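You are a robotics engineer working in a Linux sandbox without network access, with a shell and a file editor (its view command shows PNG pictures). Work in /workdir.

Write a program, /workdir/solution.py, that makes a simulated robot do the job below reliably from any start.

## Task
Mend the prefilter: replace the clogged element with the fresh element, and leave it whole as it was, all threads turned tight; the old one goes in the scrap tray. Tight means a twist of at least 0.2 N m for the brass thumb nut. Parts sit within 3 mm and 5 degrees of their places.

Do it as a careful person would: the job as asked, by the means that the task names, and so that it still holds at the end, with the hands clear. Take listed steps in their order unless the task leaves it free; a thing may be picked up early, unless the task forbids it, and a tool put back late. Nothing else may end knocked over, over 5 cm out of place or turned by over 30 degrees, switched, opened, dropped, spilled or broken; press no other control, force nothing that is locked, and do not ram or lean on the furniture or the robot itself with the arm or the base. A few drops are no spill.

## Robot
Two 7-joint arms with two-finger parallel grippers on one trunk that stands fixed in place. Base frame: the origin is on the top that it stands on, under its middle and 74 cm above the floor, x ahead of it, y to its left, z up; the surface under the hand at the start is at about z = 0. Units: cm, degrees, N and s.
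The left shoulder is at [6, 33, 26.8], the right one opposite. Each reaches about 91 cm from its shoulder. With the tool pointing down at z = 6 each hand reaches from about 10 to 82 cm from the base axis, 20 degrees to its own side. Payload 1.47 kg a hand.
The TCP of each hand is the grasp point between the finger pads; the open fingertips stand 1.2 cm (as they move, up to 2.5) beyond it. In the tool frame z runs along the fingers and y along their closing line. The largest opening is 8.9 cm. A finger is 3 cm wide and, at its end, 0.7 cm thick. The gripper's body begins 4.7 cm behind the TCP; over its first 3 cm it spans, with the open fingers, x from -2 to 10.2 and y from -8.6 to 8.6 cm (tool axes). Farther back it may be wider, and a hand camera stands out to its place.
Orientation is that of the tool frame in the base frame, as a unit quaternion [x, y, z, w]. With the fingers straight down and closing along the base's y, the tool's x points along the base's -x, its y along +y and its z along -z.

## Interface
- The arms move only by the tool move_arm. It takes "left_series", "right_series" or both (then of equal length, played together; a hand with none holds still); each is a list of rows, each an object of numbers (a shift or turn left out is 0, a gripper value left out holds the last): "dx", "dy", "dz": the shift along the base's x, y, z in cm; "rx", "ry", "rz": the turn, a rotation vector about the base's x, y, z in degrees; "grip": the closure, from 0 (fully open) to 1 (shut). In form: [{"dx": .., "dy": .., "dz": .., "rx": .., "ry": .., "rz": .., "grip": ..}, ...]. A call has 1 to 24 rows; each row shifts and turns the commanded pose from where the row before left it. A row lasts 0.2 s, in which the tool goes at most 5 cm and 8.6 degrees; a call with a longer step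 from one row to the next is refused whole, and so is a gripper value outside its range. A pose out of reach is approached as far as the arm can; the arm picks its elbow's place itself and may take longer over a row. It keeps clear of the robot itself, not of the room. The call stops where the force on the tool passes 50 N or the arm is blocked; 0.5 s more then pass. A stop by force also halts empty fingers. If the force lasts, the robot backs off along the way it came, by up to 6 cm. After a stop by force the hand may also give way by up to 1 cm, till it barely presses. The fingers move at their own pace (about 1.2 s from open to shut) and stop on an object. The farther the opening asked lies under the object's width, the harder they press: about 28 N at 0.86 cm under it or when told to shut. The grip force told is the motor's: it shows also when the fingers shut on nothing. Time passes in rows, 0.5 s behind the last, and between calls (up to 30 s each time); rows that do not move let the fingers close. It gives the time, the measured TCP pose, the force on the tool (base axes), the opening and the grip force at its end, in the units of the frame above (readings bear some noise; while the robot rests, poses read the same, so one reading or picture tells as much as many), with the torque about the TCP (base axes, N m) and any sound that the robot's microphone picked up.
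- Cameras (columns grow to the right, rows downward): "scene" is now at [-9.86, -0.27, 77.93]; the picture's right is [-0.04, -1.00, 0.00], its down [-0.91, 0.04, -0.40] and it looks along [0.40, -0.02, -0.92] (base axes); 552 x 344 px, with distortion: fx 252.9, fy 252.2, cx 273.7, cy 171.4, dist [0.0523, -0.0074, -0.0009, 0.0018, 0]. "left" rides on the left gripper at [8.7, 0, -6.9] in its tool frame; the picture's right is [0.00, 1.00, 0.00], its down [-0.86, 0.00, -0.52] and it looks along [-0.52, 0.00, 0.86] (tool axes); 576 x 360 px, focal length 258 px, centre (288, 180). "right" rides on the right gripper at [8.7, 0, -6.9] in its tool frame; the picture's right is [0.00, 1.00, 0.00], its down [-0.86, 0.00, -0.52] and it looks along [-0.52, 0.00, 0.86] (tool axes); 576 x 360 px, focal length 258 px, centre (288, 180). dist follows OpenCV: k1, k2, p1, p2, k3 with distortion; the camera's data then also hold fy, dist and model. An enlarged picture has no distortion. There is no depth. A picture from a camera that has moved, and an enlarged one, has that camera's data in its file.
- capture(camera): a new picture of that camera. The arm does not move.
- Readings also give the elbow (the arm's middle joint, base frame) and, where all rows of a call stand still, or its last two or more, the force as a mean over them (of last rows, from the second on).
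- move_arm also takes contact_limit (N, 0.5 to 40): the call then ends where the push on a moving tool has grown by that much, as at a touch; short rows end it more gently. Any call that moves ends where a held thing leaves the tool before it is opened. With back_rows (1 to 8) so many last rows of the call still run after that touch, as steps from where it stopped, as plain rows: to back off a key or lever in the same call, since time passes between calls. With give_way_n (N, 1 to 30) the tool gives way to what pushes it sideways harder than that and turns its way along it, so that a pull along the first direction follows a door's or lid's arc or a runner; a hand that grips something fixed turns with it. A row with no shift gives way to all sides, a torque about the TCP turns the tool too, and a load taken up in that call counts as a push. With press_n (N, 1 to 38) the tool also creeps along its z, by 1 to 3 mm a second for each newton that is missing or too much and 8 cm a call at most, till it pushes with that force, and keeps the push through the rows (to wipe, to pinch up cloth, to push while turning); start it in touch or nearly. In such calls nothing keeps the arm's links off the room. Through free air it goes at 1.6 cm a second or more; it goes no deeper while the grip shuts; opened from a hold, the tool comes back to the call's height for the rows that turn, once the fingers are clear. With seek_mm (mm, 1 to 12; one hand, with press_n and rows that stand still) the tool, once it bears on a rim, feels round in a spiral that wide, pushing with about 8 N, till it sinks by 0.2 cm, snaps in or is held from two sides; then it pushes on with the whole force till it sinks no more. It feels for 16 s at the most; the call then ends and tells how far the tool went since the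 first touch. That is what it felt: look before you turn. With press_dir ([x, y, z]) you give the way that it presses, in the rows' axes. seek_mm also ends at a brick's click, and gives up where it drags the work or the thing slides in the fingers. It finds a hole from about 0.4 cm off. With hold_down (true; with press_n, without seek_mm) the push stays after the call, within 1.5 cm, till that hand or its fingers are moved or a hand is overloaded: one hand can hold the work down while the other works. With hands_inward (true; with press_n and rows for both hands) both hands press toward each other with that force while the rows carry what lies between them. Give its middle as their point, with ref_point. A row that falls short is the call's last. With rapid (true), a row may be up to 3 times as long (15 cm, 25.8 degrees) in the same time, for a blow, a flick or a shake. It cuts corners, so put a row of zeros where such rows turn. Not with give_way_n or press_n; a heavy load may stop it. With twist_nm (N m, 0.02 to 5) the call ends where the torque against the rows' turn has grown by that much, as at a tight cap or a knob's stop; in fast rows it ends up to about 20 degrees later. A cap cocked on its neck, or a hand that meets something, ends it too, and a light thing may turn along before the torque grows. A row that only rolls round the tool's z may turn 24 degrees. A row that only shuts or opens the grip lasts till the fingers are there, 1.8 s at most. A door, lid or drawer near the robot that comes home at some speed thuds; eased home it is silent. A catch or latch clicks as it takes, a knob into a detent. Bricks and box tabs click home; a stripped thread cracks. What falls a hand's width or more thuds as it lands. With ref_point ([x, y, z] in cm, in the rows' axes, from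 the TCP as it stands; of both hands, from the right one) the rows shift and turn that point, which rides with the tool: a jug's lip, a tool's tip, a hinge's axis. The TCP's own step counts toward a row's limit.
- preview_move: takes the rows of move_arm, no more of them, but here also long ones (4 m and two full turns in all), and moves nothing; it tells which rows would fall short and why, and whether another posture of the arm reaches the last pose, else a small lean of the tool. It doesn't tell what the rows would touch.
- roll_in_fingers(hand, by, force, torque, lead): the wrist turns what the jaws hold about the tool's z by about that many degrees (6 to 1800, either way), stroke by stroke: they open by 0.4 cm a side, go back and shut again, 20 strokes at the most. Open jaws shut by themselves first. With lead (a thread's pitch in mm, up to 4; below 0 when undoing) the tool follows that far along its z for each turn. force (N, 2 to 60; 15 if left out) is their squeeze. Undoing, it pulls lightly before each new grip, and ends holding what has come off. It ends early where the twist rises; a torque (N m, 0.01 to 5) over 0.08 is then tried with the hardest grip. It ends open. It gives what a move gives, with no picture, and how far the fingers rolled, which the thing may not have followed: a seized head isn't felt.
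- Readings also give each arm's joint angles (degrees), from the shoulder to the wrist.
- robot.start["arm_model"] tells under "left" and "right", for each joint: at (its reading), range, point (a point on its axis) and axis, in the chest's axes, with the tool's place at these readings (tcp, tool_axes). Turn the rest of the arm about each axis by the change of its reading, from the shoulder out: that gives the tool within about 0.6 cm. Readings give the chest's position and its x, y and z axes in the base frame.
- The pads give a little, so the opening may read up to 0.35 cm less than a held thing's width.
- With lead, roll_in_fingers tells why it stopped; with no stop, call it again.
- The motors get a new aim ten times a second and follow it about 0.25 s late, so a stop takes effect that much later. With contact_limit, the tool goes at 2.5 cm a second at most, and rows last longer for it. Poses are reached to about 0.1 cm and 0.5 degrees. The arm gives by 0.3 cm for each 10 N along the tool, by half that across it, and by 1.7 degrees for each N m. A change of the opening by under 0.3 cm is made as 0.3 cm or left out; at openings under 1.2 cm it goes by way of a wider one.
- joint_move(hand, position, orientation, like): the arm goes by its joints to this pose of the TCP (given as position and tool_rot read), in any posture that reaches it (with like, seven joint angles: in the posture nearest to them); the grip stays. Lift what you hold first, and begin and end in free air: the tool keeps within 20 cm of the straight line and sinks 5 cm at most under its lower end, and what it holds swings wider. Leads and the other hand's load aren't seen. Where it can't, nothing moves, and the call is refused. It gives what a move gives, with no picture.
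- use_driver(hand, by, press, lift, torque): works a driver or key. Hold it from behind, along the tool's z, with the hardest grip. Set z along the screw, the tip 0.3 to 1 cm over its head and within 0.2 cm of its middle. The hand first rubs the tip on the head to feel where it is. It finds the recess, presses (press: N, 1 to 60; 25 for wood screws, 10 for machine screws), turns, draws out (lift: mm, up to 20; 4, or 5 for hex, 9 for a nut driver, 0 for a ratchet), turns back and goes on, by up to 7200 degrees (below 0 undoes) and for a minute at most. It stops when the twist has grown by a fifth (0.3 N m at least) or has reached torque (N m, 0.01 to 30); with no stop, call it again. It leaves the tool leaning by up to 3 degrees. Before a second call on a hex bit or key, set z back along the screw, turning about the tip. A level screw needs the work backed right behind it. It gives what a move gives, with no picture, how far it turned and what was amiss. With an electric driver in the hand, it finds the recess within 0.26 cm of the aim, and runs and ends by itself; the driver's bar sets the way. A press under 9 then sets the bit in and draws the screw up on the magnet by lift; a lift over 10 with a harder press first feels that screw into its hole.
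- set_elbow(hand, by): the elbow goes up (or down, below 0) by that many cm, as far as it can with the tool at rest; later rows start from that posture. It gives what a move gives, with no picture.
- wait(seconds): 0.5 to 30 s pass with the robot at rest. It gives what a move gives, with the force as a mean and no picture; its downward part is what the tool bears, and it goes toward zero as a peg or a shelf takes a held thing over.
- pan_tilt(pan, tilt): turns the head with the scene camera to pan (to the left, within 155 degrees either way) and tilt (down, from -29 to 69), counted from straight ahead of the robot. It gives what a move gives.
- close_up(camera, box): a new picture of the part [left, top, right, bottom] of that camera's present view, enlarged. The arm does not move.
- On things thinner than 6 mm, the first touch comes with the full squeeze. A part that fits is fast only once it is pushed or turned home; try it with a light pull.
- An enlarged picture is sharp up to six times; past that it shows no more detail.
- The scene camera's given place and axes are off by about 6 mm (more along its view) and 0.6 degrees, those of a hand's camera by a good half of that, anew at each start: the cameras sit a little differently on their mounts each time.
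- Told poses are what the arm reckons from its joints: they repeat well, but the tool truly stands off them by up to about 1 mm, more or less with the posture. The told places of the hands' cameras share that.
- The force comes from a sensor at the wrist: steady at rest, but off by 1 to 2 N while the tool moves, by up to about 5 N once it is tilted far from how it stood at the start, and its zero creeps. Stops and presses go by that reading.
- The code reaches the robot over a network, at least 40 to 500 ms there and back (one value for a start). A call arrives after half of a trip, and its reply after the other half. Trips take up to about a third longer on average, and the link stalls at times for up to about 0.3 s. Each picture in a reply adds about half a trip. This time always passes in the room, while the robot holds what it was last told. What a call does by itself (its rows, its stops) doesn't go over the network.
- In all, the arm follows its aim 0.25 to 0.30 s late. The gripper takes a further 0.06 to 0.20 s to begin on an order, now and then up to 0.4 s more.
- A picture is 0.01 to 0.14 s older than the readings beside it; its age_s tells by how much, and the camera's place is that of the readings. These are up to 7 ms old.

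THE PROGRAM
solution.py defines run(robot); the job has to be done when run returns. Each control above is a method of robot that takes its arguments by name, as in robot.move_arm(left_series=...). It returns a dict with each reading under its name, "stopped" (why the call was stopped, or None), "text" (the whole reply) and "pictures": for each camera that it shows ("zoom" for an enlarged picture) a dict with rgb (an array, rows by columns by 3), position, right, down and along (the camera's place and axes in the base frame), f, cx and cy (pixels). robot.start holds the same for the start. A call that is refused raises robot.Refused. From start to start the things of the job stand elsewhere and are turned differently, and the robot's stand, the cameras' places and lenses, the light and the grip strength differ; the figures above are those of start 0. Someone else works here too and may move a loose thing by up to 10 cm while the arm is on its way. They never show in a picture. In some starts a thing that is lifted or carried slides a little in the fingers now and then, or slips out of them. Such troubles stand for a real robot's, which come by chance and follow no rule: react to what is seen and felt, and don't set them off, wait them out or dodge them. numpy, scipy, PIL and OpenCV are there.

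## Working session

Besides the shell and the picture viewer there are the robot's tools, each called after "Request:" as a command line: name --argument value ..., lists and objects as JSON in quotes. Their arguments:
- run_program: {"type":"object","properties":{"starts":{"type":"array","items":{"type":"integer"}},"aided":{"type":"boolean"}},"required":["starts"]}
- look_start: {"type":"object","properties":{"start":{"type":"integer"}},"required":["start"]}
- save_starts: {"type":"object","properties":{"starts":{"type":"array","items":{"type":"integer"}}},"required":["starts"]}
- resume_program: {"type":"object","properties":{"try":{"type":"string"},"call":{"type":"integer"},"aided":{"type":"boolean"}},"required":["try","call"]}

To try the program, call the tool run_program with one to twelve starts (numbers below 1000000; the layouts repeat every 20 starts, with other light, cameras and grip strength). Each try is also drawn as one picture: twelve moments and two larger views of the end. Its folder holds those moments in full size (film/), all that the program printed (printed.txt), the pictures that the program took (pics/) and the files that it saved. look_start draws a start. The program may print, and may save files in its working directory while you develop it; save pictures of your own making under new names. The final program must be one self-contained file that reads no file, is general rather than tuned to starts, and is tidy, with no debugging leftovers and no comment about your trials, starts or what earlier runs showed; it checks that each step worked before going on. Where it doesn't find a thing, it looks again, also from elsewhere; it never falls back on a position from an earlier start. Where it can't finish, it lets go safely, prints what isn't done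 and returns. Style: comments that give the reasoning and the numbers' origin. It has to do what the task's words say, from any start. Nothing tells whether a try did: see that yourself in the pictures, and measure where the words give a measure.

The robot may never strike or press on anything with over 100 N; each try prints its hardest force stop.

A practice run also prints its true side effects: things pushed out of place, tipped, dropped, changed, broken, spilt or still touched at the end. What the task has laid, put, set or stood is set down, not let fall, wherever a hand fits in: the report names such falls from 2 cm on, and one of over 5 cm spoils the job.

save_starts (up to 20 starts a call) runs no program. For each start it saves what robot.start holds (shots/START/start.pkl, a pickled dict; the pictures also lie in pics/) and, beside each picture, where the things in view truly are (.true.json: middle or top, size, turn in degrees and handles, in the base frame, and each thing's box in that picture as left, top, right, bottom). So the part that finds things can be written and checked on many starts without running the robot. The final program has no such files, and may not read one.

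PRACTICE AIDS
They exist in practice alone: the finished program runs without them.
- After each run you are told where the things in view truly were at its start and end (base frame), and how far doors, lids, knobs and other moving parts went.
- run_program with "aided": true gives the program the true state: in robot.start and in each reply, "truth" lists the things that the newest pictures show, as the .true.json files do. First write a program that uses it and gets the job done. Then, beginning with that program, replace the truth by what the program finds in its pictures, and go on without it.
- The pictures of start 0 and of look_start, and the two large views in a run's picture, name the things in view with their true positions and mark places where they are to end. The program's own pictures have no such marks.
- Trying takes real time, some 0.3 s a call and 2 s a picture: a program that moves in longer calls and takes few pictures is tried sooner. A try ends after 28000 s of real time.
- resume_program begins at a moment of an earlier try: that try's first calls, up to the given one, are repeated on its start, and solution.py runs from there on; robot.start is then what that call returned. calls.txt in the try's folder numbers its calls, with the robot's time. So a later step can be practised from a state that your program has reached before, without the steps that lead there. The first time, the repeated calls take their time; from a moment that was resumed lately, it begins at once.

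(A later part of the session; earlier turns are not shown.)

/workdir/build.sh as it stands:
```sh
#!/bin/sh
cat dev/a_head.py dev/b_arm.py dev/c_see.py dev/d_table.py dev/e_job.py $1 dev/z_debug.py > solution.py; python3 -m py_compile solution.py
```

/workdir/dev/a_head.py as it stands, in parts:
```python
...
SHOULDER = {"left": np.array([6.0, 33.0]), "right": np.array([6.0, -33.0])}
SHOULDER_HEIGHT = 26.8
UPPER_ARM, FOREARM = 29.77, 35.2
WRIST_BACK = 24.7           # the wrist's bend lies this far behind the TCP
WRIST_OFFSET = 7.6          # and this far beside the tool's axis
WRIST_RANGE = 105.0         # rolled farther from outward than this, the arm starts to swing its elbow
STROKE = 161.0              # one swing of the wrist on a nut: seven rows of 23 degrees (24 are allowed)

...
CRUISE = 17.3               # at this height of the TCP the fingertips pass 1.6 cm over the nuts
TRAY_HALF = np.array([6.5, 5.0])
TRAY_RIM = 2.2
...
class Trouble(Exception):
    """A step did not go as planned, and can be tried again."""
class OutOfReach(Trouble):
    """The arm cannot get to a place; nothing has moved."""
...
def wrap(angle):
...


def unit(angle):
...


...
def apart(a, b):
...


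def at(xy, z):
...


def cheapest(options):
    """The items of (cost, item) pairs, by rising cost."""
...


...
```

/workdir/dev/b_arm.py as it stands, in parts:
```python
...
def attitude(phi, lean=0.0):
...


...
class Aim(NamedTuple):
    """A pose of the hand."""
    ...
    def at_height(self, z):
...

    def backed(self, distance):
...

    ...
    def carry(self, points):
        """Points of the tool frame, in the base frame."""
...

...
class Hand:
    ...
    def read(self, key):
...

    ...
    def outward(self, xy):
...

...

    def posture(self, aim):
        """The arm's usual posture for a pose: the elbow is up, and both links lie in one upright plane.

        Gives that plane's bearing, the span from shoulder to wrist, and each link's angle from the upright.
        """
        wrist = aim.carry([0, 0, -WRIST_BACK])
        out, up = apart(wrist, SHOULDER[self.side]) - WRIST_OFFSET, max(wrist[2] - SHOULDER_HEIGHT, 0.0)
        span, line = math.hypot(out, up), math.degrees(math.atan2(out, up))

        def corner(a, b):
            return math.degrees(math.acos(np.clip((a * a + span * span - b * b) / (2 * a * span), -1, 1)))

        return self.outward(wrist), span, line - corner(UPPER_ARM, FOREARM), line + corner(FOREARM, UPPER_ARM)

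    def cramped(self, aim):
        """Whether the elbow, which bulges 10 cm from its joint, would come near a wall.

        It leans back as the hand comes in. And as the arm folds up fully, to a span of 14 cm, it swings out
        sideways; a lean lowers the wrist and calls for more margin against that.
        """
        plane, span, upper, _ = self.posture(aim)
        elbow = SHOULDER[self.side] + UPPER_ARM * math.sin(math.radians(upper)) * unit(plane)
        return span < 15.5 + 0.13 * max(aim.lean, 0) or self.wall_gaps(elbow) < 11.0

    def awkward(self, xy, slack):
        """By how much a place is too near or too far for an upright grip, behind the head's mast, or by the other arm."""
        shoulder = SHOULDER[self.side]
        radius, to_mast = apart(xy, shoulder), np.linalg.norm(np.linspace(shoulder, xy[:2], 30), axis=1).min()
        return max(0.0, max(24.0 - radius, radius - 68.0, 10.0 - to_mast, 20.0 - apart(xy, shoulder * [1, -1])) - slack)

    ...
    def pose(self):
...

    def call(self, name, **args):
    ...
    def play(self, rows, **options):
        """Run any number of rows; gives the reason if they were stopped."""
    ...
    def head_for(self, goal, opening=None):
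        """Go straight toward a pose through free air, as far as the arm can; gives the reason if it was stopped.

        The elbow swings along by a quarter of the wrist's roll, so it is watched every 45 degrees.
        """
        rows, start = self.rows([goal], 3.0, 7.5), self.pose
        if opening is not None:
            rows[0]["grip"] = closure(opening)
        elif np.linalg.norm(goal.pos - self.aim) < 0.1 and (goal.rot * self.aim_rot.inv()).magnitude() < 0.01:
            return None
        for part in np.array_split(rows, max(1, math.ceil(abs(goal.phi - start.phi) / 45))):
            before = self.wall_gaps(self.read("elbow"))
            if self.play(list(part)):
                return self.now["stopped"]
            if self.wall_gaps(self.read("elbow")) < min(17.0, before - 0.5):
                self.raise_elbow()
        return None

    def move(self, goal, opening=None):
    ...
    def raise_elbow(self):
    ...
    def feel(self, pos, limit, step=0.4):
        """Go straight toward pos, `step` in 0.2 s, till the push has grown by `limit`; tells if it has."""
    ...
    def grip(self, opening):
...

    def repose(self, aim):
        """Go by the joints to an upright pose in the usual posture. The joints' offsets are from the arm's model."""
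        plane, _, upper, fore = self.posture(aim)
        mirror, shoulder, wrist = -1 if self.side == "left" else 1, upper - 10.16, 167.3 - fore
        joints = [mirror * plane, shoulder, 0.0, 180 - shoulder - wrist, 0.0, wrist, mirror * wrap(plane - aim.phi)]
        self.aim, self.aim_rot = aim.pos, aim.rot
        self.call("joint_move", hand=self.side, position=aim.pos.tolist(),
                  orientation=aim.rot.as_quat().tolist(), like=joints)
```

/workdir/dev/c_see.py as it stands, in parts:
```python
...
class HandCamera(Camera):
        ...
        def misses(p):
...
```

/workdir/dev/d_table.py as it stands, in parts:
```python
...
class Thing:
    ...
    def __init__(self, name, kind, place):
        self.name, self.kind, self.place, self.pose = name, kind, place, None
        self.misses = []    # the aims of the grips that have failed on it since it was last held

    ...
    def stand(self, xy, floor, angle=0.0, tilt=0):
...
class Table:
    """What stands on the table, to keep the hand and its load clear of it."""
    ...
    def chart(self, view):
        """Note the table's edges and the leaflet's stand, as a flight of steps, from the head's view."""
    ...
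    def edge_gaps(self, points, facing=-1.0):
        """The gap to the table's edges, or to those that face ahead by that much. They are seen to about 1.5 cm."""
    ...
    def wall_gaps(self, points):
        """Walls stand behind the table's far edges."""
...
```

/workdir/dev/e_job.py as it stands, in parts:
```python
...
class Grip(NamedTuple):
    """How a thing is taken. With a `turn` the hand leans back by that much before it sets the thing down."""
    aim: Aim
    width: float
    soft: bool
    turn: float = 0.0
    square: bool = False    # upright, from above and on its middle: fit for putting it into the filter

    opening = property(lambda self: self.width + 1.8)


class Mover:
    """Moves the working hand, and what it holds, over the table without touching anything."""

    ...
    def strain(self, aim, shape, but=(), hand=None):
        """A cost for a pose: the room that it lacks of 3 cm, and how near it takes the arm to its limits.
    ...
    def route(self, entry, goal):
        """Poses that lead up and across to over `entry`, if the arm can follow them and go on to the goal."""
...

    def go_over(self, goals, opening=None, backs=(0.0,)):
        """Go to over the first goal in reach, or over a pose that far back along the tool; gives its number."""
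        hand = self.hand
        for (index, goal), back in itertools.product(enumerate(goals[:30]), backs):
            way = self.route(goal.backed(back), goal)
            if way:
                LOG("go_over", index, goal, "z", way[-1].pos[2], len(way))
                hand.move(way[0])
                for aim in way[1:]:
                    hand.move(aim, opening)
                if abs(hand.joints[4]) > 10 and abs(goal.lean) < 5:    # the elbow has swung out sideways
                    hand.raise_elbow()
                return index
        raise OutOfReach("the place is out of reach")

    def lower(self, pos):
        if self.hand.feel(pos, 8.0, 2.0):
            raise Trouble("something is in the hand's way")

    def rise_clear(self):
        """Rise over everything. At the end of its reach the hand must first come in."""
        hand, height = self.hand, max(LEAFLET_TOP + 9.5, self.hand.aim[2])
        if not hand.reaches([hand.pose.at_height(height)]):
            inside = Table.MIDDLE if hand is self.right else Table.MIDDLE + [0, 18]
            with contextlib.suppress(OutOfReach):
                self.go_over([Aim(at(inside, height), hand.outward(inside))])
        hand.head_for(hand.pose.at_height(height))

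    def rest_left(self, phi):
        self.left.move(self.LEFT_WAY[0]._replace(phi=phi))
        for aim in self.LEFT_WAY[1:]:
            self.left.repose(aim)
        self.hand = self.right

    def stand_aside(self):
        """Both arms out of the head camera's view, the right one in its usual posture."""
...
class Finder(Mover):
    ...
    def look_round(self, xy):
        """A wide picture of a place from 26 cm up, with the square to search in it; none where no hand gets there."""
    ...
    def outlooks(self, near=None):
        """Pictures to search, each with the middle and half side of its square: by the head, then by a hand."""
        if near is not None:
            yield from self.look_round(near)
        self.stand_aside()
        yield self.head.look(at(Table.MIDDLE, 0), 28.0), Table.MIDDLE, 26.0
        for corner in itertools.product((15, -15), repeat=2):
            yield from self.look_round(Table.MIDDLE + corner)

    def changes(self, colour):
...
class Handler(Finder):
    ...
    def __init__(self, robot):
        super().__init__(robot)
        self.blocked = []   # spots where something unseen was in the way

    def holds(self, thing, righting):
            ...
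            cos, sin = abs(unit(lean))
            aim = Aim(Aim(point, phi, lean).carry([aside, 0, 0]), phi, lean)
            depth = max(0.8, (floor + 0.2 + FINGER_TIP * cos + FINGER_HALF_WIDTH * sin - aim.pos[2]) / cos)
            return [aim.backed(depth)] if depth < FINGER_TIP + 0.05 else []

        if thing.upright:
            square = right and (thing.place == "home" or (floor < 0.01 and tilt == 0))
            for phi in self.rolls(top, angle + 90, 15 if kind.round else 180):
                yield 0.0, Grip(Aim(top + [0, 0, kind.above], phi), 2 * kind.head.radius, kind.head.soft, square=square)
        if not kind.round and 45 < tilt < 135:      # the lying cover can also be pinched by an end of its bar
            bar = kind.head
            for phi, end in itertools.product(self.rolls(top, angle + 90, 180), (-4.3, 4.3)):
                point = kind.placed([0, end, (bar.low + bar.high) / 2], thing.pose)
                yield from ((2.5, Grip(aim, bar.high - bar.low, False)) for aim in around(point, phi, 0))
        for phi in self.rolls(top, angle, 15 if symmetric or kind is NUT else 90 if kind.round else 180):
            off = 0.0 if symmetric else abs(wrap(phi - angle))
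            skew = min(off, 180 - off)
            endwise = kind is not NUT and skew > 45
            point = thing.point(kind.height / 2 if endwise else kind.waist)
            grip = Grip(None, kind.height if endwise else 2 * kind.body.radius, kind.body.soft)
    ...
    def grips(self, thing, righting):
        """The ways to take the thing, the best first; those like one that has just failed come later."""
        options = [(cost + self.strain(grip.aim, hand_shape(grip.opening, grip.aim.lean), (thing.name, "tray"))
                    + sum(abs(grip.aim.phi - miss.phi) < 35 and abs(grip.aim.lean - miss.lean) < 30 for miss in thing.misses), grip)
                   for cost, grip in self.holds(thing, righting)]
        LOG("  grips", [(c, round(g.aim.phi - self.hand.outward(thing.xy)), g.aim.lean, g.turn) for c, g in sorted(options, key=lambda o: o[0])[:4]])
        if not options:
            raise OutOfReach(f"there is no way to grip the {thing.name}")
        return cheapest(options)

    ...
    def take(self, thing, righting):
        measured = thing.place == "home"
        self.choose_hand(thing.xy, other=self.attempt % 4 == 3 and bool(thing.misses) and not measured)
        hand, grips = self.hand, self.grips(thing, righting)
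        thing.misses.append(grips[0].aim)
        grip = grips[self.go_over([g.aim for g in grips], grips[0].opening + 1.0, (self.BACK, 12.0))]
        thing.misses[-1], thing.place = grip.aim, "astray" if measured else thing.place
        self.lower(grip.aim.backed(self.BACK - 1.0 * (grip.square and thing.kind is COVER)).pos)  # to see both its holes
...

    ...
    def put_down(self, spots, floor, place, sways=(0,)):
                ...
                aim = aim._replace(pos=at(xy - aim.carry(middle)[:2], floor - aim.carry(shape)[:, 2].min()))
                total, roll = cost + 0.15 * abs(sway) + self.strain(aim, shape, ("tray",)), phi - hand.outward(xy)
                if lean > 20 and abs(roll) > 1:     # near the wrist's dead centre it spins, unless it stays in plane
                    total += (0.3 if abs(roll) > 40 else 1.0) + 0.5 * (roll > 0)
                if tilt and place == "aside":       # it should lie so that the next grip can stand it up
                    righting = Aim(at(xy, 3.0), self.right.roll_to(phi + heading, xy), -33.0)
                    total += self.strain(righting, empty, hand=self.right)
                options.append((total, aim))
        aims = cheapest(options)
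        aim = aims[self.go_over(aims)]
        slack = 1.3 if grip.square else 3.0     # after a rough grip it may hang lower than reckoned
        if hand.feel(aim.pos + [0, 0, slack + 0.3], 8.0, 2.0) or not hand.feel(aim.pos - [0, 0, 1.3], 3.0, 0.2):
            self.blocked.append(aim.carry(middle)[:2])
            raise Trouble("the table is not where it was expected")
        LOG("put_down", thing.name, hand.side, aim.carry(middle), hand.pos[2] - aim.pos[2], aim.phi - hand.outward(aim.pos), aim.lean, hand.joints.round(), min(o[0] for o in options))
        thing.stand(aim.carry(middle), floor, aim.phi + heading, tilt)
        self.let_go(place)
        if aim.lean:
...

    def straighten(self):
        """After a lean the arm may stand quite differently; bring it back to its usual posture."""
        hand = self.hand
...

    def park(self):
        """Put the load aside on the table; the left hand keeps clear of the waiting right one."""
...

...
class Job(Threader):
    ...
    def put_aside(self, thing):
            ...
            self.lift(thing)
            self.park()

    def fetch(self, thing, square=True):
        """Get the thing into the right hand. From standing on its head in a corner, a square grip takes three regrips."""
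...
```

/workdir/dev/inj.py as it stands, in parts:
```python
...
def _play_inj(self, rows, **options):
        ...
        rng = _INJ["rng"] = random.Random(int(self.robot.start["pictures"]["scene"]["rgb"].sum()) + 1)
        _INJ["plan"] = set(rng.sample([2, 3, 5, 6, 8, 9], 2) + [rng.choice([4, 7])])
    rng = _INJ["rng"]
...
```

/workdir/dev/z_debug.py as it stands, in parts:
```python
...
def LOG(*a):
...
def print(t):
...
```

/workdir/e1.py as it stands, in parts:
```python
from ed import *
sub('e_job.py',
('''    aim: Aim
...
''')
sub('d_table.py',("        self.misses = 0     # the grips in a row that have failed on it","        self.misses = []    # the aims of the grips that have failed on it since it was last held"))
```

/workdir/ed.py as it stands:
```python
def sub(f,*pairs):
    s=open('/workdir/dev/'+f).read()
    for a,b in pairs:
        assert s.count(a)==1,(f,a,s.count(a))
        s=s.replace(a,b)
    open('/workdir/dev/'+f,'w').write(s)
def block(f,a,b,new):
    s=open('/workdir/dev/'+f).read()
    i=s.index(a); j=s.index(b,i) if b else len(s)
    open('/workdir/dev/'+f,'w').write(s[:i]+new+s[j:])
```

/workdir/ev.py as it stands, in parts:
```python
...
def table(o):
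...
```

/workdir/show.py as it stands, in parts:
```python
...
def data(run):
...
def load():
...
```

```bash
cd /workdir && python3 - <<'E'
from ed import *
block('b_arm.py','    def repose(self, aim):',None,'''    def upright(self, aim):
        """The pose at which a far lean begins and ends: high up, and well within reach."""
        beyond = max(0.0, apart(aim.pos, SHOULDER[self.side]) - 60.0)
        return Aim(at(aim.pos[:2] - beyond * unit(self.outward(aim.pos)), HIGH), aim.phi)

    def repose(self, aim):
        """Go by the joints to a high pose in the usual posture. The joints' offsets are from the arm's model."""
        plane, _, upper, fore = self.posture(aim)
        mirror, shoulder, slope = -1 if self.side == "left" else 1, upper - 10.16, 167.3 - fore
        wrist = (attitude(plane, slope).inv() * aim.rot).as_euler("ZYZ", degrees=True)
        if abs(wrist[0]) > 90:      # bend it the other way rather than turn it over
            wrist = wrap(wrist * [1, -1, 1] + [180, 0, 180])
        joints = [mirror * plane, shoulder, 0.0, 180 - shoulder - slope, *(wrist * [mirror, -1, mirror])]
        self.aim, self.aim_rot = aim.pos, aim.rot
        self.call("joint_move", hand=self.side, position=aim.pos.tolist(),
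                  orientation=aim.rot.as_quat().tolist(), like=[float(angle) for angle in joints])
        LOG("repose", aim, np.array(joints).round(), self.joints.round(), self.read("elbow").round())
''')
sub('b_arm.py',('''        wrist = aim.carry([0, 0, -WRIST_BACK])
        out, up = apart(wrist, SHOULDER[self.side]) - WRIST_OFFSET, max(wrist[2] - SHOULDER_HEIGHT, 0.0)
''','''        far = aim.lean > FAR_LEAN   # the wrist's bend then lies under the tool's axis, else on the shoulder's side
        wrist = aim.carry([-WRIST_OFFSET * far, 0, -WRIST_BACK])
        out, up = apart(wrist, SHOULDER[self.side]) - WRIST_OFFSET * (not far), max(wrist[2] - SHOULDER_HEIGHT, 0.0)
'''),
('''            if self.play(list(part)):
                return self.now["stopped"]
            if self.wall_gaps(self.read("elbow")) < min(17.0, before - 0.5):
                self.raise_elbow()
''','''            stopped = self.play(list(part))
            if self.wall_gaps(self.read("elbow")) < min(17.0, before - 0.5):
                self.raise_elbow()
            if stopped:
                return stopped
'''))
sub('a_head.py',('STROKE = 161.0 ','FAR_LEAN = 20.0             # leaning farther, the wrist nears its dead centre, where rows swing the elbow about\nSTROKE = 161.0 '),
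('TRAY_HALF = np','HIGH = 30.0                 # and at this one they pass over the leaflet\nTRAY_HALF = np'))
E
cat > t18.py <<'E'
import pickle, numpy as np, types
from scipy.spatial.transform import Rotation as R
src=open('dev/a_head.py').read()+open('dev/b_arm.py').read()
g={'LOG':lambda *a:None}; exec(src,g)
s=pickle.load(open('shots/0/start.pkl','rb'))
np.set_printoptions(suppress=True,precision=1,linewidth=200)
def fk(side,q):
    m=s['arm_model'][side]; pos=np.array(m['tcp']); rot=R.from_matrix(np.array(m['tool_axes']).T)
    for a,p,ax,v in reversed(list(zip(m['at'],m['point'],m['axis'],q))):
        t=R.from_rotvec(np.array(ax)*(v-a),degrees=True); pos=p+t.apply(pos-p); rot=t*rot
    return pos+[0,0,26.8],rot
for side in ('right','left'):
  class Rb:
    start=s
    def joint_move(self,**k): self.k=k; return dict(s,stopped=None)
  rb=Rb(); h=g['Hand'](rb,side,lambda p:99)
  xy=np.array([40,4. if side=='right' else -4])
  for lean,roll in [(0,0),(0,70),(-33,50),(25,0),(25,45),(25,-90),(45,45),(45,-110),(62,0),(62,45),(62,-45),(62,-90),(62,105)]:
    a=g['Aim'](np.r_[xy,30],h.outward(xy)+roll,lean); h.repose(a); q=rb.k['like']; p,r=fk(side,q)
    print(side,lean,roll,np.array(q),p-a.pos,round(np.degrees((r*a.rot.inv()).magnitude()),1))
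E
python3 t18.py
```

```text
right 0 0 [47.4  4.4  0.  99.8  0.  75.8  0. ] [-0.1 -0.1  0.1] 0.0
right 0 70 [ 47.4   4.4   0.   99.8   0.   75.8 -70. ] [-0.1 -0.1  0.1] 0.0
right -33 50 [ 57.3  24.7   0.   78.9 -21.  102.  -39.8] [ 0.  -1.  -3.1] 0.0
right 25 0 [ 47.4 -13.    0.  127.8   0.   40.2   0. ] [-0.1 -0.1  0.1] 0.0
right 25 45 [ 29.5   0.3   0.  113.7  26.6  57.  -75.8] [ 7.5 -4.9 -2.4] 0.0
right 25 -90 [ 66.4  27.    0.   77.9 -23.7  84.3 113.3] [-2.4 11.6 -4.4] 0.0
right 45 45 [  22.1    0.3    0.   125.8   57.1   52.5 -106.4] [ 7.5 -6.6 -6.8] 0.0
right 45 -110 [ 67.7  53.9   0.   45.1 -35.  109.9 126.7] [ 1.4 10.4 -8.5] 0.0
right 62 0 [ 47.4 -15.9   0.  156.3   0.  -22.4  -0. ] [-0.1 -0.1  0.1] 0.0
right 62 45 [  18.4    6.1    0.   132.2   81.2   59.2 -131.9] [  5.9  -5.8 -11.1] 0.0
right 62 -45 [ 76.5   6.1   0.  132.2 -81.2  59.2 131.9] [ -6.2   5.3 -11.1] 0.0
right 62 -90 [ 74.2  40.    0.   80.9 -52.4  95.8 129.7] [ -0.4   8.2 -10.9] 0.0
right 62 105 [  24.1   54.8    0.    55.3   47.8  110.7 -128. ] [  7.8   2.6 -10.8] 0.0
left 0 0 [47.4  4.4  0.  99.8 -0.  75.8 -0. ] [-0.1  0.1  0.1] 0.0
left 0 70 [47.4  4.4  0.  99.8 -0.  75.8 70. ] [-0.1  0.1  0.1] 0.0
left -33 50 [ 37.5  24.7   0.   78.9  21.  102.   39.8] [-1.   0.  -3.1] 0.0
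left 25 0 [ 47.4 -13.    0.  127.8  -0.   40.2  -0. ] [-0.1  0.1  0.1] 0.0
left 25 45 [ 65.3   0.3   0.  113.7 -26.6  57.   75.8] [-5.6 -7.1 -2.4] 0.0
left 25 -90 [  28.4   27.     0.    77.9   23.7   84.3 -113.3] [11.7  1.4 -4.4] 0.0
left 45 45 [ 72.8   0.3   0.  125.8 -57.1  52.5 106.4] [-7.2 -6.9 -6.8] 0.0
left 45 -110 [  27.1   53.9    0.    45.1   35.   109.9 -126.7] [10.2 -2.3 -8.5] 0.0
left 62 0 [ 47.4 -15.9   0.  156.3  -0.  -22.4  -0. ] [-0.1  0.1  0.1] 0.0
left 62 45 [ 76.5   6.1   0.  132.2 -81.2  59.2 131.9] [ -6.2  -5.3 -11.1] 0.0
left 62 -45 [  18.4    6.1    0.   132.2   81.2   59.2 -131.9] [  5.9   5.7 -11.1] 0.0
left 62 -90 [  20.6   40.     0.    80.9   52.4   95.8 -129.7] [  8.2  -0.3 -10.9] 0.0
left 62 105 [ 70.8  54.8   0.   55.3 -47.8 110.7 128. ] [  1.9  -8.  -10.8] 0.0
```

```bash
cd /workdir && python3 - <<'E'
from ed import *
block('b_arm.py','    def posture(self, aim):','    def awkward(self','''    def cramped(self, aim):
        """Whether the elbow, which bulges 10 cm from its joint, would come near a wall.

        It leans back as the hand comes in. And as the arm folds up fully, to a span of 14 cm from shoulder to
        wrist, it swings out sideways; a lean lowers the wrist and calls for more margin against that.
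        """
        wrist, shoulder = aim.carry([0, 0, -WRIST_BACK]), SHOULDER[self.side]
        out, up = apart(wrist, shoulder) - WRIST_OFFSET, max(wrist[2] - SHOULDER_HEIGHT, 0.0)
        span = math.hypot(out, up)
        corner = math.acos(np.clip((UPPER_ARM ** 2 + span ** 2 - FOREARM ** 2) / (2 * UPPER_ARM * span), -1, 1))
        elbow = shoulder + UPPER_ARM * math.sin(math.atan2(out, up) - corner) * unit(self.outward(wrist))
        return span < 15.5 + 0.13 * max(aim.lean, 0) or self.wall_gaps(elbow) < 11.0

''')
block('b_arm.py','    def repose(self, aim):',None,'''    def posture(self, aims):
        """Joint angles with the elbow up for the last of some poses, which the arm can pass through smoothly.

        They are solved on the arm's model, with the wrist bent either way and 10 degrees short of the stops.
        """
        model = {key: np.array(value) for key, value in self.robot.start["arm_model"][self.side].items()}
        limits, mirror = (model["range"] + [10, -10]).T, -1 if self.side == "left" else 1

        def misfit(joints, aim):
            pos, rot = model["tcp"], Rotation.from_matrix(model["tool_axes"].T)
            turns = Rotation.from_rotvec(model["axis"] * (joints - model["at"])[:, None], degrees=True)
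            for point, turn in zip(model["point"][::-1], turns[::-1]):
                pos, rot = point + turn.apply(pos - point), turn * rot
            return np.r_[pos + [0, 0, SHOULDER_HEIGHT] - aim.pos, 20 * (rot * aim.rot.inv()).as_rotvec(), joints[2]]

        outward, options = self.outward(aims[0].pos), []
        for bend in (60, -60):
            path = [np.clip([mirror * outward, 10, 0, 110, 0, bend, mirror * wrap(outward - aims[0].phi)], *limits)]
            for aim in aims:
                fit = least_squares(misfit, path[-1], bounds=limits, args=(aim,), max_nfev=40)
                if fit.cost > 0.01 or (len(path) > 1 and abs(fit.x - path[-1]).max() > 30):
                    break
                path.append(fit.x)
            else:
                options.append((abs(np.array(path)[1:, [4, 6]]).max(), path[-1].tolist()))
        return next(iter(cheapest(options)), None)

    def repose(self, aim, joints=None):
        """Go by the joints to a high pose, with the elbow up."""
        joints = joints or self.posture([aim])
        if not joints:
            raise OutOfReach("the arm has no good posture there")
        self.aim, self.aim_rot = aim.pos, aim.rot
        self.call("joint_move", hand=self.side, position=aim.pos.tolist(),
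                  orientation=aim.rot.as_quat().tolist(), like=joints)
        LOG("repose", aim, np.array(joints).round(), self.joints.round(), self.read("elbow").round())
''')
E
cat > t18.py <<'E'
import pickle, numpy as np, types, time
src=open('dev/a_head.py').read()+open('dev/b_arm.py').read()
g={'LOG':lambda *a:None}; exec(src,g)
s=pickle.load(open('shots/0/start.pkl','rb'))
np.set_printoptions(suppress=True,precision=0,linewidth=200)
class Rb:
    start=s
Aim=g['Aim']
h=g['Hand'](Rb(),'left',lambda p:99)
for a in [Aim(np.array([36.0, 48.0, 36.0]), 27.0), Aim(np.array([11.0, 82.0, 32.0]), 85.0),Aim(np.array([-22.0, 78.0, 32.0]), 122.0)]: print(np.array(h.posture([a])))
h=g['Hand'](Rb(),'right',lambda p:99)
for a in [Aim(np.array([30.0, -14.0, 42.0]), 38.0), Aim(np.array([26.0, 10.0, 24.0]), 125.0),Aim(np.array([16.0, -12.0, 30.0]), -50.0),Aim(np.array([16.0, 26.0, 30.0]), 190.0)]: print(np.array(h.posture([a])))
for xy in ([40,4.],[35,-9.],[35,18.]):
  for lean in (25,45,60):
    out=[]
    for roll in (0,15,30,45,60,75,90,105):
        a=Aim(np.r_[xy,3],h.outward(xy)+roll,lean); t=time.time()
        q=h.posture([a.at_height(z) for z in np.linspace(3,30,5)]); q0=h.posture([a])
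        out.append(f"{roll}:"+("-" if q is None else "%d/%d/%d"%tuple(q[4:]))+("C" if h.cramped(a) else "")+("" if q0 else "x"))
    print(xy,lean,*out,round(time.time()-t,2))
E
python3 t18.py
```

```text
[-27. -27.   0. 121.   0.  86.   0.]
[-84.   3.   0.  99.   0.  79.   1.]
[-122.   10.    0.   89.    0.   80.    0.]
[ 38. -30.   0. 113.  -0.  97.   0.]
[ 65.   0.  -0. 114.   0.  65. -60.]
[ 65. -50.  -0. 145.  -0.  85. 115.]
[  80.   25.   -0.   71.    0.   83. -110.]
[40, 4.0] 25 0:0/40/0 15:- 30:19/47/-45 45:24/54/-64 60:26/63/-80 75:26/71/-94 90:24/80/-106 105:22/88/-118 0.17
[40, 4.0] 45 0:0/8/0 15:- 30:-129/-45/99 45:-129/-57/87 60:-131/-70/79 75:-134/-83/74 90:41/88/-117 105:37/100/-124 0.15
[40, 4.0] 60 0:0/-18/0C 15:-78/-32/55C 30:-95/-47/59 45:-106/-60/61 60:-114/-72/62 75:59/82/-119 90:52/96/-123 105:47/109/-127 0.12
[35, -9.0] 25 0:0/46/0 15:- 30:- 45:23/59/-65 60:26/66/-82 75:26/73/-97 90:24/80/-110 105:21/86/-122 0.16
[35, -9.0] 45 0:-C 15:-C 30:45/40/-69C 45:-127/-60/75C 60:-131/-69/66 75:-135/-78/60 90:39/89/-123 105:34/98/-131 0.14
[35, -9.0] 60 0:-Cx 15:-Cx 30:-101/-56/55C 45:-109/-66/51C 60:-117/-75/49 75:-124/-84/47 90:48/98/-130 105:42/107/-136 0.15
[35, 18.0] 25 0:0/41/0 15:10/43/-23 30:18/48/-43 45:23/56/-61 60:25/65/-77 75:25/75/-90 90:24/85/-103 105:22/95/-114 0.16
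[35, 18.0] 45 0:0/8/0 15:- 30:51/31/-72 45:52/47/-86 60:50/62/-96 75:46/77/-104 90:42/91/-111 105:39/107/-116 0.15
[35, 18.0] 60 0:0/-18/0 15:-79/-28/60 30:-98/-43/69 45:-109/-58/72 60:-116/-74/76 75:60/82/-113 90:54/97/-116 105:51/115/-115 0.15
```

```bash
cd /workdir && python3 - <<'E'
from ed import *
block('e_job.py','    def go_over(self','    def lower(self','''    def go_over(self, goals, opening=None, backs=(0.0,)):
        """Go to over the first goal in reach, or over a pose that far back along the tool; gives its number.

        The hand travels upright to a goal with a far lean, and takes up the lean by the joints.
        """
        hand = self.hand
        if hand.pose.lean > FAR_LEAN:
            self.straighten()
        for (index, goal), back in itertools.product(enumerate(goals[:30]), backs):
            entry, joints = goal.backed(back), None
            if goal.lean > FAR_LEAN:
                joints = hand.posture([goal, *map(entry.at_height, np.linspace(entry.pos[2], HIGH, 5))])
                way = joints and not hand.cramped(goal) and self.route(hand.upright(entry), hand.upright(entry))
            else:
                way = self.route(entry, goal)
            if way:
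                LOG("go_over", index, goal, "z", way[-1].pos[2], len(way))
                hand.move(way[0])
                for aim in way[1:]:
                    hand.move(aim, opening)
                if abs(hand.joints[4]) > 10 and abs(hand.pose.lean) < 5:    # the elbow has swung out sideways
                    hand.raise_elbow()
                if joints:
                    hand.repose(entry.at_height(HIGH), joints)
                return index
        raise OutOfReach("the place is out of reach")

    def straighten(self):
        """After a lean, rise and bring the arm back to its usual posture."""
        hand = self.hand
        hand.feel(at(hand.aim, max(hand.aim[2], 12.0)), 10.0, 2.0)
        hand.head_for(hand.pose.at_height(max(hand.aim[2], HIGH)))
        hand.repose(hand.upright(hand.pose))

''')
block('e_job.py','    def straighten(self):\n        """After a lean the arm may','    def park(self)','')
sub('e_job.py',
('''                total, roll = cost + 0.15 * abs(sway) + self.strain(aim, shape, ("tray",)), phi - hand.outward(xy)
                if lean > 20 and abs(roll) > 1:     # near the wrist's dead centre it spins, unless it stays in plane
                    total += (0.3 if abs(roll) > 40 else 1.0) + 0.5 * (roll > 0)
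''','''                total = cost + 0.15 * abs(sway) + self.strain(aim, shape, ("tray",))
'''),
('total += self.strain(righting, empty, hand=self.right)','total += 1.5 * self.strain(righting, empty, hand=self.right)'),
('''        aim = aims[self.go_over(aims)]
        slack = 1.3''','''        self.blocked.append(aims[0].carry(middle)[:2])      # till it has worked
        aim = aims[self.go_over(aims)]
        self.blocked[-1] = aim.carry(middle)[:2]
        slack = 1.3'''),
('''            self.blocked.append(aim.carry(middle)[:2])
            raise Trouble("the table is not where it was expected")
''','''            raise Trouble("the table is not where it was expected")
'''),
('''        thing.stand(aim.carry(middle), floor, aim.phi + heading, tilt)
''','''        thing.stand(self.blocked.pop(), floor, aim.phi + heading, tilt)
'''),
('self.blocked = []   # spots where something unseen was in the way','self.blocked = []   # spots where a thing could not be put down, or stood up'),
('''                return
            self.park()
''','''                return
            if not (thing.upright or self.grip.turn):
                self.blocked.append(thing.xy)
            self.park()
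'''),
('''                yield 0.0, Grip(Aim(top + [0, 0, kind.above], phi), 2 * kind.head.radius, kind.head.soft, square=square)
''','''                yield 0.0, Grip(Aim(top + [0, 0, kind.above], phi), 2 * kind.head.radius, kind.head.soft, square=square)
                if not (kind.round or square):      # a cover that hangs askew is held more surely by its bowl
                    yield -0.3, Grip(Aim(thing.point(kind.body.high), phi), 2 * kind.body.radius, kind.body.soft)
'''),
('''    opening = property(lambda self: self.width + 1.8)
''','''    opening = property(lambda self: self.width + 1.8)

    def resembles(self, other):
        return self.width == other.width and abs(self.aim.phi - other.aim.phi) < 35 and abs(self.aim.lean - other.aim.lean) < 30
'''),
('sum(abs(grip.aim.phi - miss.phi) < 35 and abs(grip.aim.lean - miss.lean) < 30 for miss in thing.misses)','sum(map(grip.resembles, thing.misses))'),
('thing.misses.append(grips[0].aim)','thing.misses.append(grips[0])'),
('thing.misses[-1], thing.place = grip.aim, ','thing.misses[-1], thing.place = grip, '),
('''        for corner in itertools.product((15, -15), repeat=2):
            yield from self.look_round(Table.MIDDLE + corner)
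''','''        tiles = Table.MIDDLE + np.array(list(itertools.product((13, -13, 39, -39), repeat=2)))
        for xy in sorted(tiles[self.table.edge_gaps(tiles) > -8.0], key=lambda xy: apart(xy, Table.MIDDLE)):
            yield from self.look_round(xy)
'''),
)
sub('d_table.py',('# the aims of the grips that have failed','# the grips that have failed'))
E
python3 - <<'E'
import pickle, numpy as np, itertools
import os; os.chdir('/workdir')
src=''.join(open('dev/'+f).read() for f in ['a_head.py','b_arm.py','c_see.py','d_table.py'])
g={'LOG':lambda *a:None}; exec(src,g)
from show import data
D=data('034_start27')
v=g['View'](D[0][1],[]); T=g['Table'](); T.chart(v)
tiles = T.MIDDLE + np.array(list(itertools.product((13, -13, 39, -39), repeat=2)))
print([(tuple(t.astype(int).tolist()),round(float(e))) for t,e in zip(tiles,T.edge_gaps(tiles))])
for y in range(72,-60,-6): print(f"{y:4d} "+''.join('#' if T.edge_gaps(np.array([x,y]))>-1.5 else '.' for x in range(-30,96,3)))
E
```

```text
[((41, 19), 33), ((41, -7), 17), ((41, 45), 18), ((41, -33), -2), ((15, 19), 22), ((15, -7), 27), ((15, 45), 2), ((15, -33), 13), ((67, 19), 13), ((67, -7), -3), ((67, 45), 6), ((67, -33), -20), ((-11, 19), 4), ((-11, -7), 1), ((-11, 45), -14), ((-11, -33), -3)]
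  72 ..........................................
  66 ......................#######.............
  60 ....................###########...........
  54 .................################.........
  48 ...............####################.......
  42 ............#########################.....
  36 ..........#############################...
  30 ........#################################.
  24 ......###################################.
  18 .....##################################...
  12 .....################################.....
   6 .....###############################......
   0 ......############################........
  -6 ......##########################..........
 -12 ......#########################...........
 -18 .......######################.............
 -24 .......####################...............
 -30 .......##################.................
 -36 ........###############...................
 -42 ........#############.....................
 -48 ...............####.......................
 -54 ..........................................
```

```bash
cd /workdir && python3 - <<'E'
from ed import *
sub('e_job.py',('''        tiles = Table.MIDDLE + np.array(list(itertools.product((13, -13, 39, -39), repeat=2)))
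        for xy in sorted(tiles[self.table.edge_gaps(tiles) > -8.0], key=lambda xy: apart(xy, Table.MIDDLE)):
            yield from self.look_round(xy)
''','''        for shift in sorted(itertools.product((13, -13, 39), (13, -13, 39, -39)), key=np.linalg.norm):
            xy = Table.MIDDLE + shift
            if self.table.edge_gaps(xy) > -4.0 and not all(hand.awkward(xy, 8.0) for hand in self.cameras):
                yield from self.look_round(xy)
'''))
E
sed -e 's/set(rng.sample(\[2, 3, 5, 6, 8, 9\], 2) + \[rng.choice(\[4, 7\])\])/set([rng.choice([5, 6]), 4, 7])/' dev/inj.py > dev/inj2.py; grep plan dev/inj2.py | head -2; ./build.sh dev/inj2.py
```

```text
_INJ = {"rng": None, "step": 0, "n": 0, "plan": None}
        _INJ["plan"] = set([rng.choice([5, 6]), 4, 7])
```

Request:
run_program --starts '[14,31,24,13]' --aided true

```text
start 14: the program ran to its end; ended at 564 s after 285 calls; force stops 0; side effects: sf cover is still touched; picture: runs/035_start14/film.png
truly, at the start (base frame, cm): fresh element middle [13.0, 13.1, 2.5], turned 52.0 degrees; filter cover middle [26.5, 10.2, 7.7], turned -135.0 degrees; brass thumb nut middle [29.9, 13.6, 12.3], turned -135.0 degrees; brass thumb nut middle [23.1, 6.9, 12.3], turned -135.0 degrees; clogged element middle [26.5, 10.2, 6.5], turned -135.0 degrees; scrap top [17.3, -11.7, 0.4], turned -135.0 degrees; leaflet middle [64.6, 16.9, 13.3], turned -123.0 degrees; scrap tray middle [17.3, -11.7, 1.1], turned -135.0 degrees
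truly, at the end (base frame, cm): fresh element middle [13.0, 13.1, 2.5], turned 52.0 degrees; filter cover middle [31.4, -12.9, 41.1], turned 131.0 degrees; brass thumb nut middle [38.7, 19.6, 0.9], turned -123.0 degrees; brass thumb nut middle [30.7, -1.9, 0.9], turned -125.0 degrees; clogged element middle [26.5, 10.2, 6.5], turned -135.0 degrees; scrap top [17.3, -11.7, 0.4], turned -135.0 degrees; scrap tray middle [17.3, -11.7, 1.1], turned -135.0 degrees
Not done: take the cover off; put the clogged element in the tray; fit the fresh element; fit the cover; fit t

start 31: the program ran to its end; ended at 456 s after 268 calls; force stops 0; side effects: sf cover is still touched; picture: runs/035_start31/film.png
truly, at the start (base frame, cm): fresh element middle [14.8, 10.8, 2.5], turned 179.0 degrees; filter cover middle [26.5, 10.2, 7.7], turned -135.0 degrees; brass thumb nut middle [29.9, 13.6, 12.3], turned -135.0 degrees; brass thumb nut middle [23.1, 6.9, 12.3], turned -135.0 degrees; clogged element middle [26.5, 10.2, 6.5], turned -135.0 degrees; scrap top [17.3, -11.7, 0.4], turned -135.0 degrees; leaflet middle [50.9, 6.6, 13.3], turned -127.0 degrees; scrap tray middle [17.3, -11.7, 1.1], turned -135.0 degrees
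truly, at the end (base frame, cm): fresh element middle [14.8, 10.8, 2.5], turned 179.0 degrees; filter cover middle [30.5, -13.6, 40.0], turned 129.0 degrees; brass thumb nut middle [27.9, 25.5, 0.9], turned -109.0 degrees; brass thumb nut middle [35.5, 21.1, 0.9], turned -138.0 degrees; clogged element middle [26.5, 10.2, 6.5], turned -135.0 degrees; scrap top [17.3, -11.7, 0.4], turned -135.0 degrees; scrap tray middle [17.3, -11.7, 1.1], turned -135.0 degrees
Not done: take the cover off; put the clogged element in the tray; fit the fresh element; fit the cover; fit t

start 24: the program ran to its end; ended at 1111 s after 582 calls; force stops 0; side effects: sf cover is still touched; picture: runs/035_start24/film.png
truly, at the start (base frame, cm): fresh element middle [17.1, 0.8, 2.5], turned 151.0 degrees; filter cover middle [26.5, 10.2, 7.7], turned -135.0 degrees; brass thumb nut middle [29.9, 13.6, 12.3], turned -135.0 degrees; brass thumb nut middle [23.1, 6.9, 12.3], turned -135.0 degrees; clogged element middle [26.5, 10.2, 6.5], turned -135.0 degrees; scrap top [17.3, -11.7, 0.4], turned -135.0 degrees; scrap tray middle [17.3, -11.7, 1.1], turned -135.0 degrees; leaflet middle [61.3, 20.1, 13.3], turned -121.0 degrees
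truly, at the end (base frame, cm): fresh element middle [26.5, 10.2, 6.5], turned -125.0 degrees; filter cover middle [30.7, -13.5, 40.3], turned 132.0 degrees; brass thumb nut middle [38.6, 19.4, 0.9], turned -123.0 degrees; brass thumb nut middle [31.0, -1.5, 0.9], turned -117.0 degrees; clogged element middle [17.5, -11.6, 2.9], turned -96.0 degrees; scrap top [17.3, -11.6, 0.4], turned -135.0 degrees; scrap tray middle [17.3, -11.6, 1.1], turned -135.0 degrees
Not done: fit the cover; fit the first nut; fit the second nut; tighten the nuts; see that the clogged element

start 13: the program ran to its end; ended at 495 s after 276 calls; force stops 0; side effects: none; picture: runs/035_start13/film.png
truly, at the start (base frame, cm): fresh element middle [37.7, 16.0, 2.5], turned 89.0 degrees; filter cover middle [26.5, 10.2, 7.7], turned -135.0 degrees; brass thumb nut middle [29.9, 13.6, 12.3], turned -135.0 degrees; brass thumb nut middle [23.1, 6.9, 12.3], turned -135.0 degrees; clogged element middle [26.5, 10.2, 6.5], turned -135.0 degrees; scrap top [21.1, -6.0, 0.4], turned 110.0 degrees; scrap tray middle [21.1, -6.0, 1.1], turned 110.0 degrees; leaflet middle [65.3, 15.3, 13.3], turned -139.0 degrees
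truly, at the end (base frame, cm): fresh element middle [37.7, 16.0, 2.5], turned 89.0 degrees; filter cover middle [35.5, -10.3, 2.4], turned -112.0 degrees; brass thumb nut middle [34.1, 22.5, 0.9], turned -85.0 degrees; brass thumb nut middle [32.5, -1.5, 0.9], turned -117.0 degrees; clogged element middle [26.5, 10.2, 6.5], turned -135.0 degrees; scrap top [21.1, -6.0, 0.4], turned 110.0 degrees; scrap tray middle [21.1, -6.0, 1.1], turned 110.0 degrees
Not done: take the cover off; put the clogged element in the tray; fit the fresh element; fit the cover; fit t
```

```bash
cd /workdir; for s in 14 31 13; do echo "== $s"; awk '$1>=150' runs/035_start$s/log.txt | grep -E "examine|grip |put_down|TROUBLE|elbow|repose|INJECT|!|Trace" | sed -e 's/((-*0\.[0-9][0-9] [0-9-]*) .*//' | cut -c1-240 | head -22; done
```

```text
== 14
 152  364.1 grip cover 2.80 [0.00 -0.60 -0.50] True 0.00 [63.00 9.00 1.00 123.00 0.00 48.00 19.00]
 156  372.8    ! move_arm heard: thud
 156  372.8 INJECT [39.96 -8.95 23.47] -0.00
 157  374.5 TROUBLE it slipped out of the fingers
 166  385.3 examine cover right -1.00 [39.96 -8.95 3.70 0.00 0.00 0.00] (TRUE (36.00 0.40 2.40) 146.00 90) ()
 171  395.2 repose ([30.00 -14.00 42.00] 38.37 0.00) [38.00 -30.00 -0.00 113.00 0.00 97.00 -0.00] [39.00 -30.00 -1.00 113.00 -0.00 97.00 0.00] [-2.00 -39.00 55.00]
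 184  411.2 examine cover right 0.22 [35.76 0.46 2.30 56.19 91.16 7.52] (TRUE (36.00 0.40 2.40) 146.00 90) 
 191  432.4 grip cover 4.68 [-0.30 -0.90 0.60] False 90 [42.00 37.00 10.00 100.00 -9.00 77.00 -0.00]
 198  443.8 TROUBLE it found no way there; nothing moved
 201  447.4 TROUBLE it found no way there; nothing moved
 205  453.2 TROUBLE it found no way there; nothing moved
 210  460.7 TROUBLE it found no way there; nothing moved
 213  464.0 TROUBLE it found no way there; nothing moved
 216  467.6 TROUBLE it found no way there; nothing moved
 220  473.6 TROUBLE it found no way there; nothing moved
 225  480.7 TROUBLE it found no way there; nothing moved
 228  483.7 TROUBLE it found no way there; nothing moved
 231  487.5 TROUBLE it found no way there; nothing moved
 235  493.4 TROUBLE it found no way there; nothing moved
 240  500.8 TROUBLE it found no way there; nothing moved
 243  503.9 TROUBLE it found no way there; nothing moved
 246  507.6 TROUBLE it found no way there; nothing moved
== 31
 152  334.8 grip cover 2.81 [0.90 0.30 0.40] True 0.00 [65.00 9.00 -0.00 123.00 0.00 48.00 20.00]
 156  341.3    ! move_arm heard: thud
 156  341.3 INJECT [28.49 -3.23 23.55] -0.12
 157  342.8 TROUBLE it slipped out of the fingers
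 166  351.9 examine cover right 0.07 [30.67 -5.10 3.60 149.09 179.38 0.00] TRUE none 
 174  362.6 examine cover right 0.08 [30.69 -5.11 3.65 148.55 179.38 0.00] TRUE none 
 178  371.6 repose ([30.00 -14.00 42.00] 38.37 0.00) [38.00 -30.00 -0.00 113.00 0.00 97.00 0.00] [37.00 -30.00 1.00 113.00 0.00 97.00 -1.00] [-2.00 -39.00 55.00]
 190  384.0 examine cover right 0.08 [30.65 -5.09 3.70 149.09 180.00 0.00] TRUE none 
 196  400.6 grip cover 4.81 [-1.30 0.50 0.80] False 90 [46.00 6.00 18.00 145.00 -52.00 46.00 -42.00]
 205  414.2 TROUBLE it found no way there; nothing moved
 209  417.2 TROUBLE it found no way there; nothing moved
 212  419.5 TROUBLE it found no way there; nothing moved
 214  419.5 TROUBLE it found no way there; nothing moved
 216  419.5 TROUBLE it found no way there; nothing moved
 219  423.4 TROUBLE it found no way there; nothing moved
 222  425.4 TROUBLE it found no way there; nothing moved
 224  425.4 TROUBLE it found no way there; nothing moved
 226  425.4 TROUBLE it found no way there; nothing moved
 229  429.1 TROUBLE it found no way there; nothing moved
 232  431.1 TROUBLE it found no way there; nothing moved
 234  431.1 TROUBLE it found no way there; nothing moved
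 236  431.1 TROUBLE it found no way there; nothing moved
== 13
 151  319.7 grip cover 2.79 [-0.10 -0.20 0.00] True 0.00 [62.00 9.00 2.00 124.00 -0.00 48.00 20.00]
 155  326.9    ! move_arm heard: thud
 155  326.9 INJECT [38.50 -10.51 23.51] -0.00
 156  328.3 TROUBLE it slipped out of the fingers
 165  335.8 examine cover right -1.00 [38.49 -10.51 3.70 0.00 0.00 0.00] (TRUE (43.10 -20.10 2.40) -141.00 90) ()
 170  344.7 repose ([30.00 -14.00 42.00] 38.37 0.00) [38.00 -30.00 -0.00 113.00 0.00 97.00 -0.00] [37.00 -30.00 1.00 113.00 0.00 97.00 -0.00] [-2.00 -39.00 55.00]
 182  356.4 examine cover right 0.09 [42.93 -20.01 2.40 308.20 90.00 9.30] (TRUE (43.10 -20.10 2.40) -141.00 90) 
 188  373.1 repose ([36.51 -11.86 30.00] -51.80 45) [61.00 16.00 -0.00 102.00 139.00 -85.00 -55.00] [58.00 16.00 4.00 102.00 138.00 -86.00 -54.00] [13.00 -22.00 54.00]
 192  390.2 grip cover 4.68 [1.10 0.40 -1.10] False 0 [59.00 42.00 -5.00 119.00 125.00 -51.00 -26.00]
 196  398.7 TROUBLE it found no way there; nothing moved
 198  400.9 TROUBLE it found no way there; nothing moved
 200  403.1 TROUBLE it found no way there; nothing moved
 202  405.2 TROUBLE it found no way there; nothing moved
 204  407.4 TROUBLE it found no way there; nothing moved
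 206  409.5 TROUBLE it found no way there; nothing moved
 208  411.6 TROUBLE it found no way there; nothing moved
 210  413.7 TROUBLE it found no way there; nothing moved
 212  415.8 TROUBLE it found no way there; nothing moved
 214  417.9 TROUBLE it found no way there; nothing moved
 216  420.0 TROUBLE it found no way there; nothing moved
 218  422.2 TROUBLE it found no way there; nothing moved
 220  424.3 TROUBLE it found no way there; nothing moved
```

```bash
cd /workdir && for s in 14 31; do grep -E "go_over|no way" runs/035_start$s/log.txt | awk '$1>=191' | cut -c1-120 | head -6; done; grep -E "repose" runs/035_start24/log.txt | tail -n +4| cut -c1-200 | head; grep -E "go_over|no way" runs/035_start24/log.txt | grep -B1 "no way" | head -4
cat > t19.py <<'E'
exec(open('t18.py').read().split("h=g['Hand'](Rb(),'left'")[0])
from scipy.spatial.transform import Rotation as R
def fk(side,q):
    m=s['arm_model'][side]; pos=np.array(m['tcp']); rot=R.from_matrix(np.array(m['tool_axes']).T)
    for a,p,ax,v in reversed(list(zip(m['at'],m['point'],m['axis'],q))):
        t=R.from_rotvec(np.array(ax)*(v-a),degrees=True); pos=p+t.apply(pos-p); rot=t*rot
    return pos+[0,0,26.8],rot
h=g['Hand'](Rb(),'right',lambda p:99)
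def show(a):
    q1=np.array(h.posture([a.at_height(z) for z in np.linspace(a.pos[2],30,5)])); q0=np.array(h.posture([h.upright(a)]))
    P=np.array([fk('right',q0+(q1-q0)*t)[0] for t in np.linspace(0,1,11)])
    print(a.pos,round(a.phi),a.lean,q0,q1,'dev',np.linalg.norm(P-P[0],axis=1).max().round(),'zmin',P[:,2].min().round(),'zmax',P[:,2].max().round(), 'mid', P[5]-P[0])
if __name__=='__main__':
  show(Aim(np.array([36.51,-11.86,8.]),-51.8,45))
  for roll in (0,30,45,60,75,90):
    for xy in ([40,-9.],[35,18.]): show(Aim(np.r_[xy,3.],h.outward(xy)-roll,57))
E
python3 t19.py
```

```text
 193  435.0 go_over 0 ([35.00 -13.05 2.84] -41.53 57) z 30.00 2
 198  443.8 TROUBLE it found no way there; nothing moved
 199  443.8 go_over 0 ([40.83 -4.43 2.84] -6.24 57) z 30.00 2
 201  447.4 TROUBLE it found no way there; nothing moved
 202  447.4 go_over 0 ([38.39 5.34 2.84] 80.19 57) z 30.00 2
 205  453.2 TROUBLE it found no way there; nothing moved
 191  384.0 go_over 0 ([30.32 -4.88 5.67] 148.55 -33) z 17.62 2
 198  403.1 go_over 3 ([11.24 2.38 2.84] -26.47 57) z 30.00 2
 205  414.2 TROUBLE it found no way there; nothing moved
 206  414.2 go_over 1 ([11.23 3.86 2.84] -26.00 57) z 30.00 2
 209  417.2 TROUBLE it found no way there; nothing moved
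 210  417.2 go_over 4 ([11.24 2.38 2.84] -26.47 57) z 30.00 2
  18   29.1 repose ([24.74 10.80 24.00] 126.82 0.00) [67.00 1.00 -0.00 114.00 0.00 65.00 -60.00] [56.00 1.00 10.00 114.00 0.00 65.00 -60.00] [8.00 -28.00 56.00]
  45   65.9 repose ([30.00 -14.00 42.00] 38.37 0.00) [38.00 -30.00 0.00 113.00 0.00 97.00 -0.00] [40.00 -30.00 -1.00 113.00 -1.00 97.00 1.00] [-2.00 -40.00 55.00]
  94  205.6 repose ([31.00 -1.51 30.00] 66.56 0.00) [52.00 -15.00 -0.00 121.00 0.00 74.00 -15.00] [50.00 -15.00 2.00 120.00 0.00 74.00 -15.00] [4.00 -35.00 57.00]
 140  340.8 repose ([37.60 18.00 30.00] 58.24 0.00) [58.00 26.00 0.00 71.00 0.00 83.00 -0.00] [59.00 26.00 -1.00 71.00 0.00 83.00 -0.00] [15.00 -18.00 51.00]
 166  382.0 repose ([30.00 -14.00 42.00] 38.37 0.00) [38.00 -30.00 0.00 113.00 0.00 97.00 -0.00] [40.00 -30.00 -1.00 113.00 -0.00 97.00 0.00] [-2.00 -40.00 55.00]
 196  431.7 repose ([30.00 -14.00 42.00] 38.37 0.00) [38.00 -30.00 0.00 113.00 0.00 97.00 -0.00] [39.00 -30.00 -1.00 113.00 -0.00 97.00 0.00] [-2.00 -39.00 55.00]
 207  450.8 repose ([30.00 -14.00 42.00] 38.37 0.00) [38.00 -30.00 0.00 113.00 0.00 97.00 -0.00] [40.00 -30.00 -1.00 113.00 -0.00 97.00 0.00] [-2.00 -39.00 55.00]
 331  657.3 repose ([30.00 -14.00 42.00] 38.37 0.00) [38.00 -30.00 0.00 113.00 0.00 97.00 -0.00] [39.00 -30.00 -1.00 113.00 -0.00 97.00 0.00] [-2.00 -39.00 55.00]
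 356  689.3 repose ([16.11 -4.37 30.00] 144.48 25) [52.00 -37.00 -0.00 141.00 25.00 79.00 -98.00] [52.00 -37.00 -0.00 141.00 25.00 79.00 -98.00] [-2.00 -44.00 53.00]
 364  718.3 repose ([14.22 -3.05 30.00] 144.48 0.00) [75.00 -33.00 0.00 135.00 0.00 78.00 -70.00] [73.00 -33.00 1.00 135.00 0.00 78.00 -70.00] [3.00 -44.00 54.00]
 522  997.4 go_over 0 ([24.16 28.91 2.99] 142.03 45) z 30.00 2
 532 1033.5 TROUBLE it found no way there; nothing moved
 534 1036.7 TROUBLE it found no way there; nothing moved
 536 1039.9 TROUBLE it found no way there; nothing moved
[ 37. -12.   8.] -52 45 [ 35. -21.  -0. 126.  -0.  75.  87.] [ 61.  16.  -0. 102. 139. -85. -55.] dev 30.0 zmin 30.0 zmax 45.0 mid [18. 19. 15.]Traceback (most recent call last):
  File "/workdir/t19.py", line 16, in <module>
    for xy in ([40,-9.],[35,18.]): show(Aim(np.r_[xy,3.],h.outward(xy)-roll,57))
                                   ~~~~^^^^^^^^^^^^^^^^^^^^^^^^^^^^^^^^^^^^^^^^^
  File "/workdir/t19.py", line 11, in show
    P=np.array([fk('right',q0+(q1-q0)*t)[0] for t in np.linspace(0,1,11)])
                               ~~^~~
TypeError: unsupported operand type(s) for -: 'NoneType' and 'float'
```

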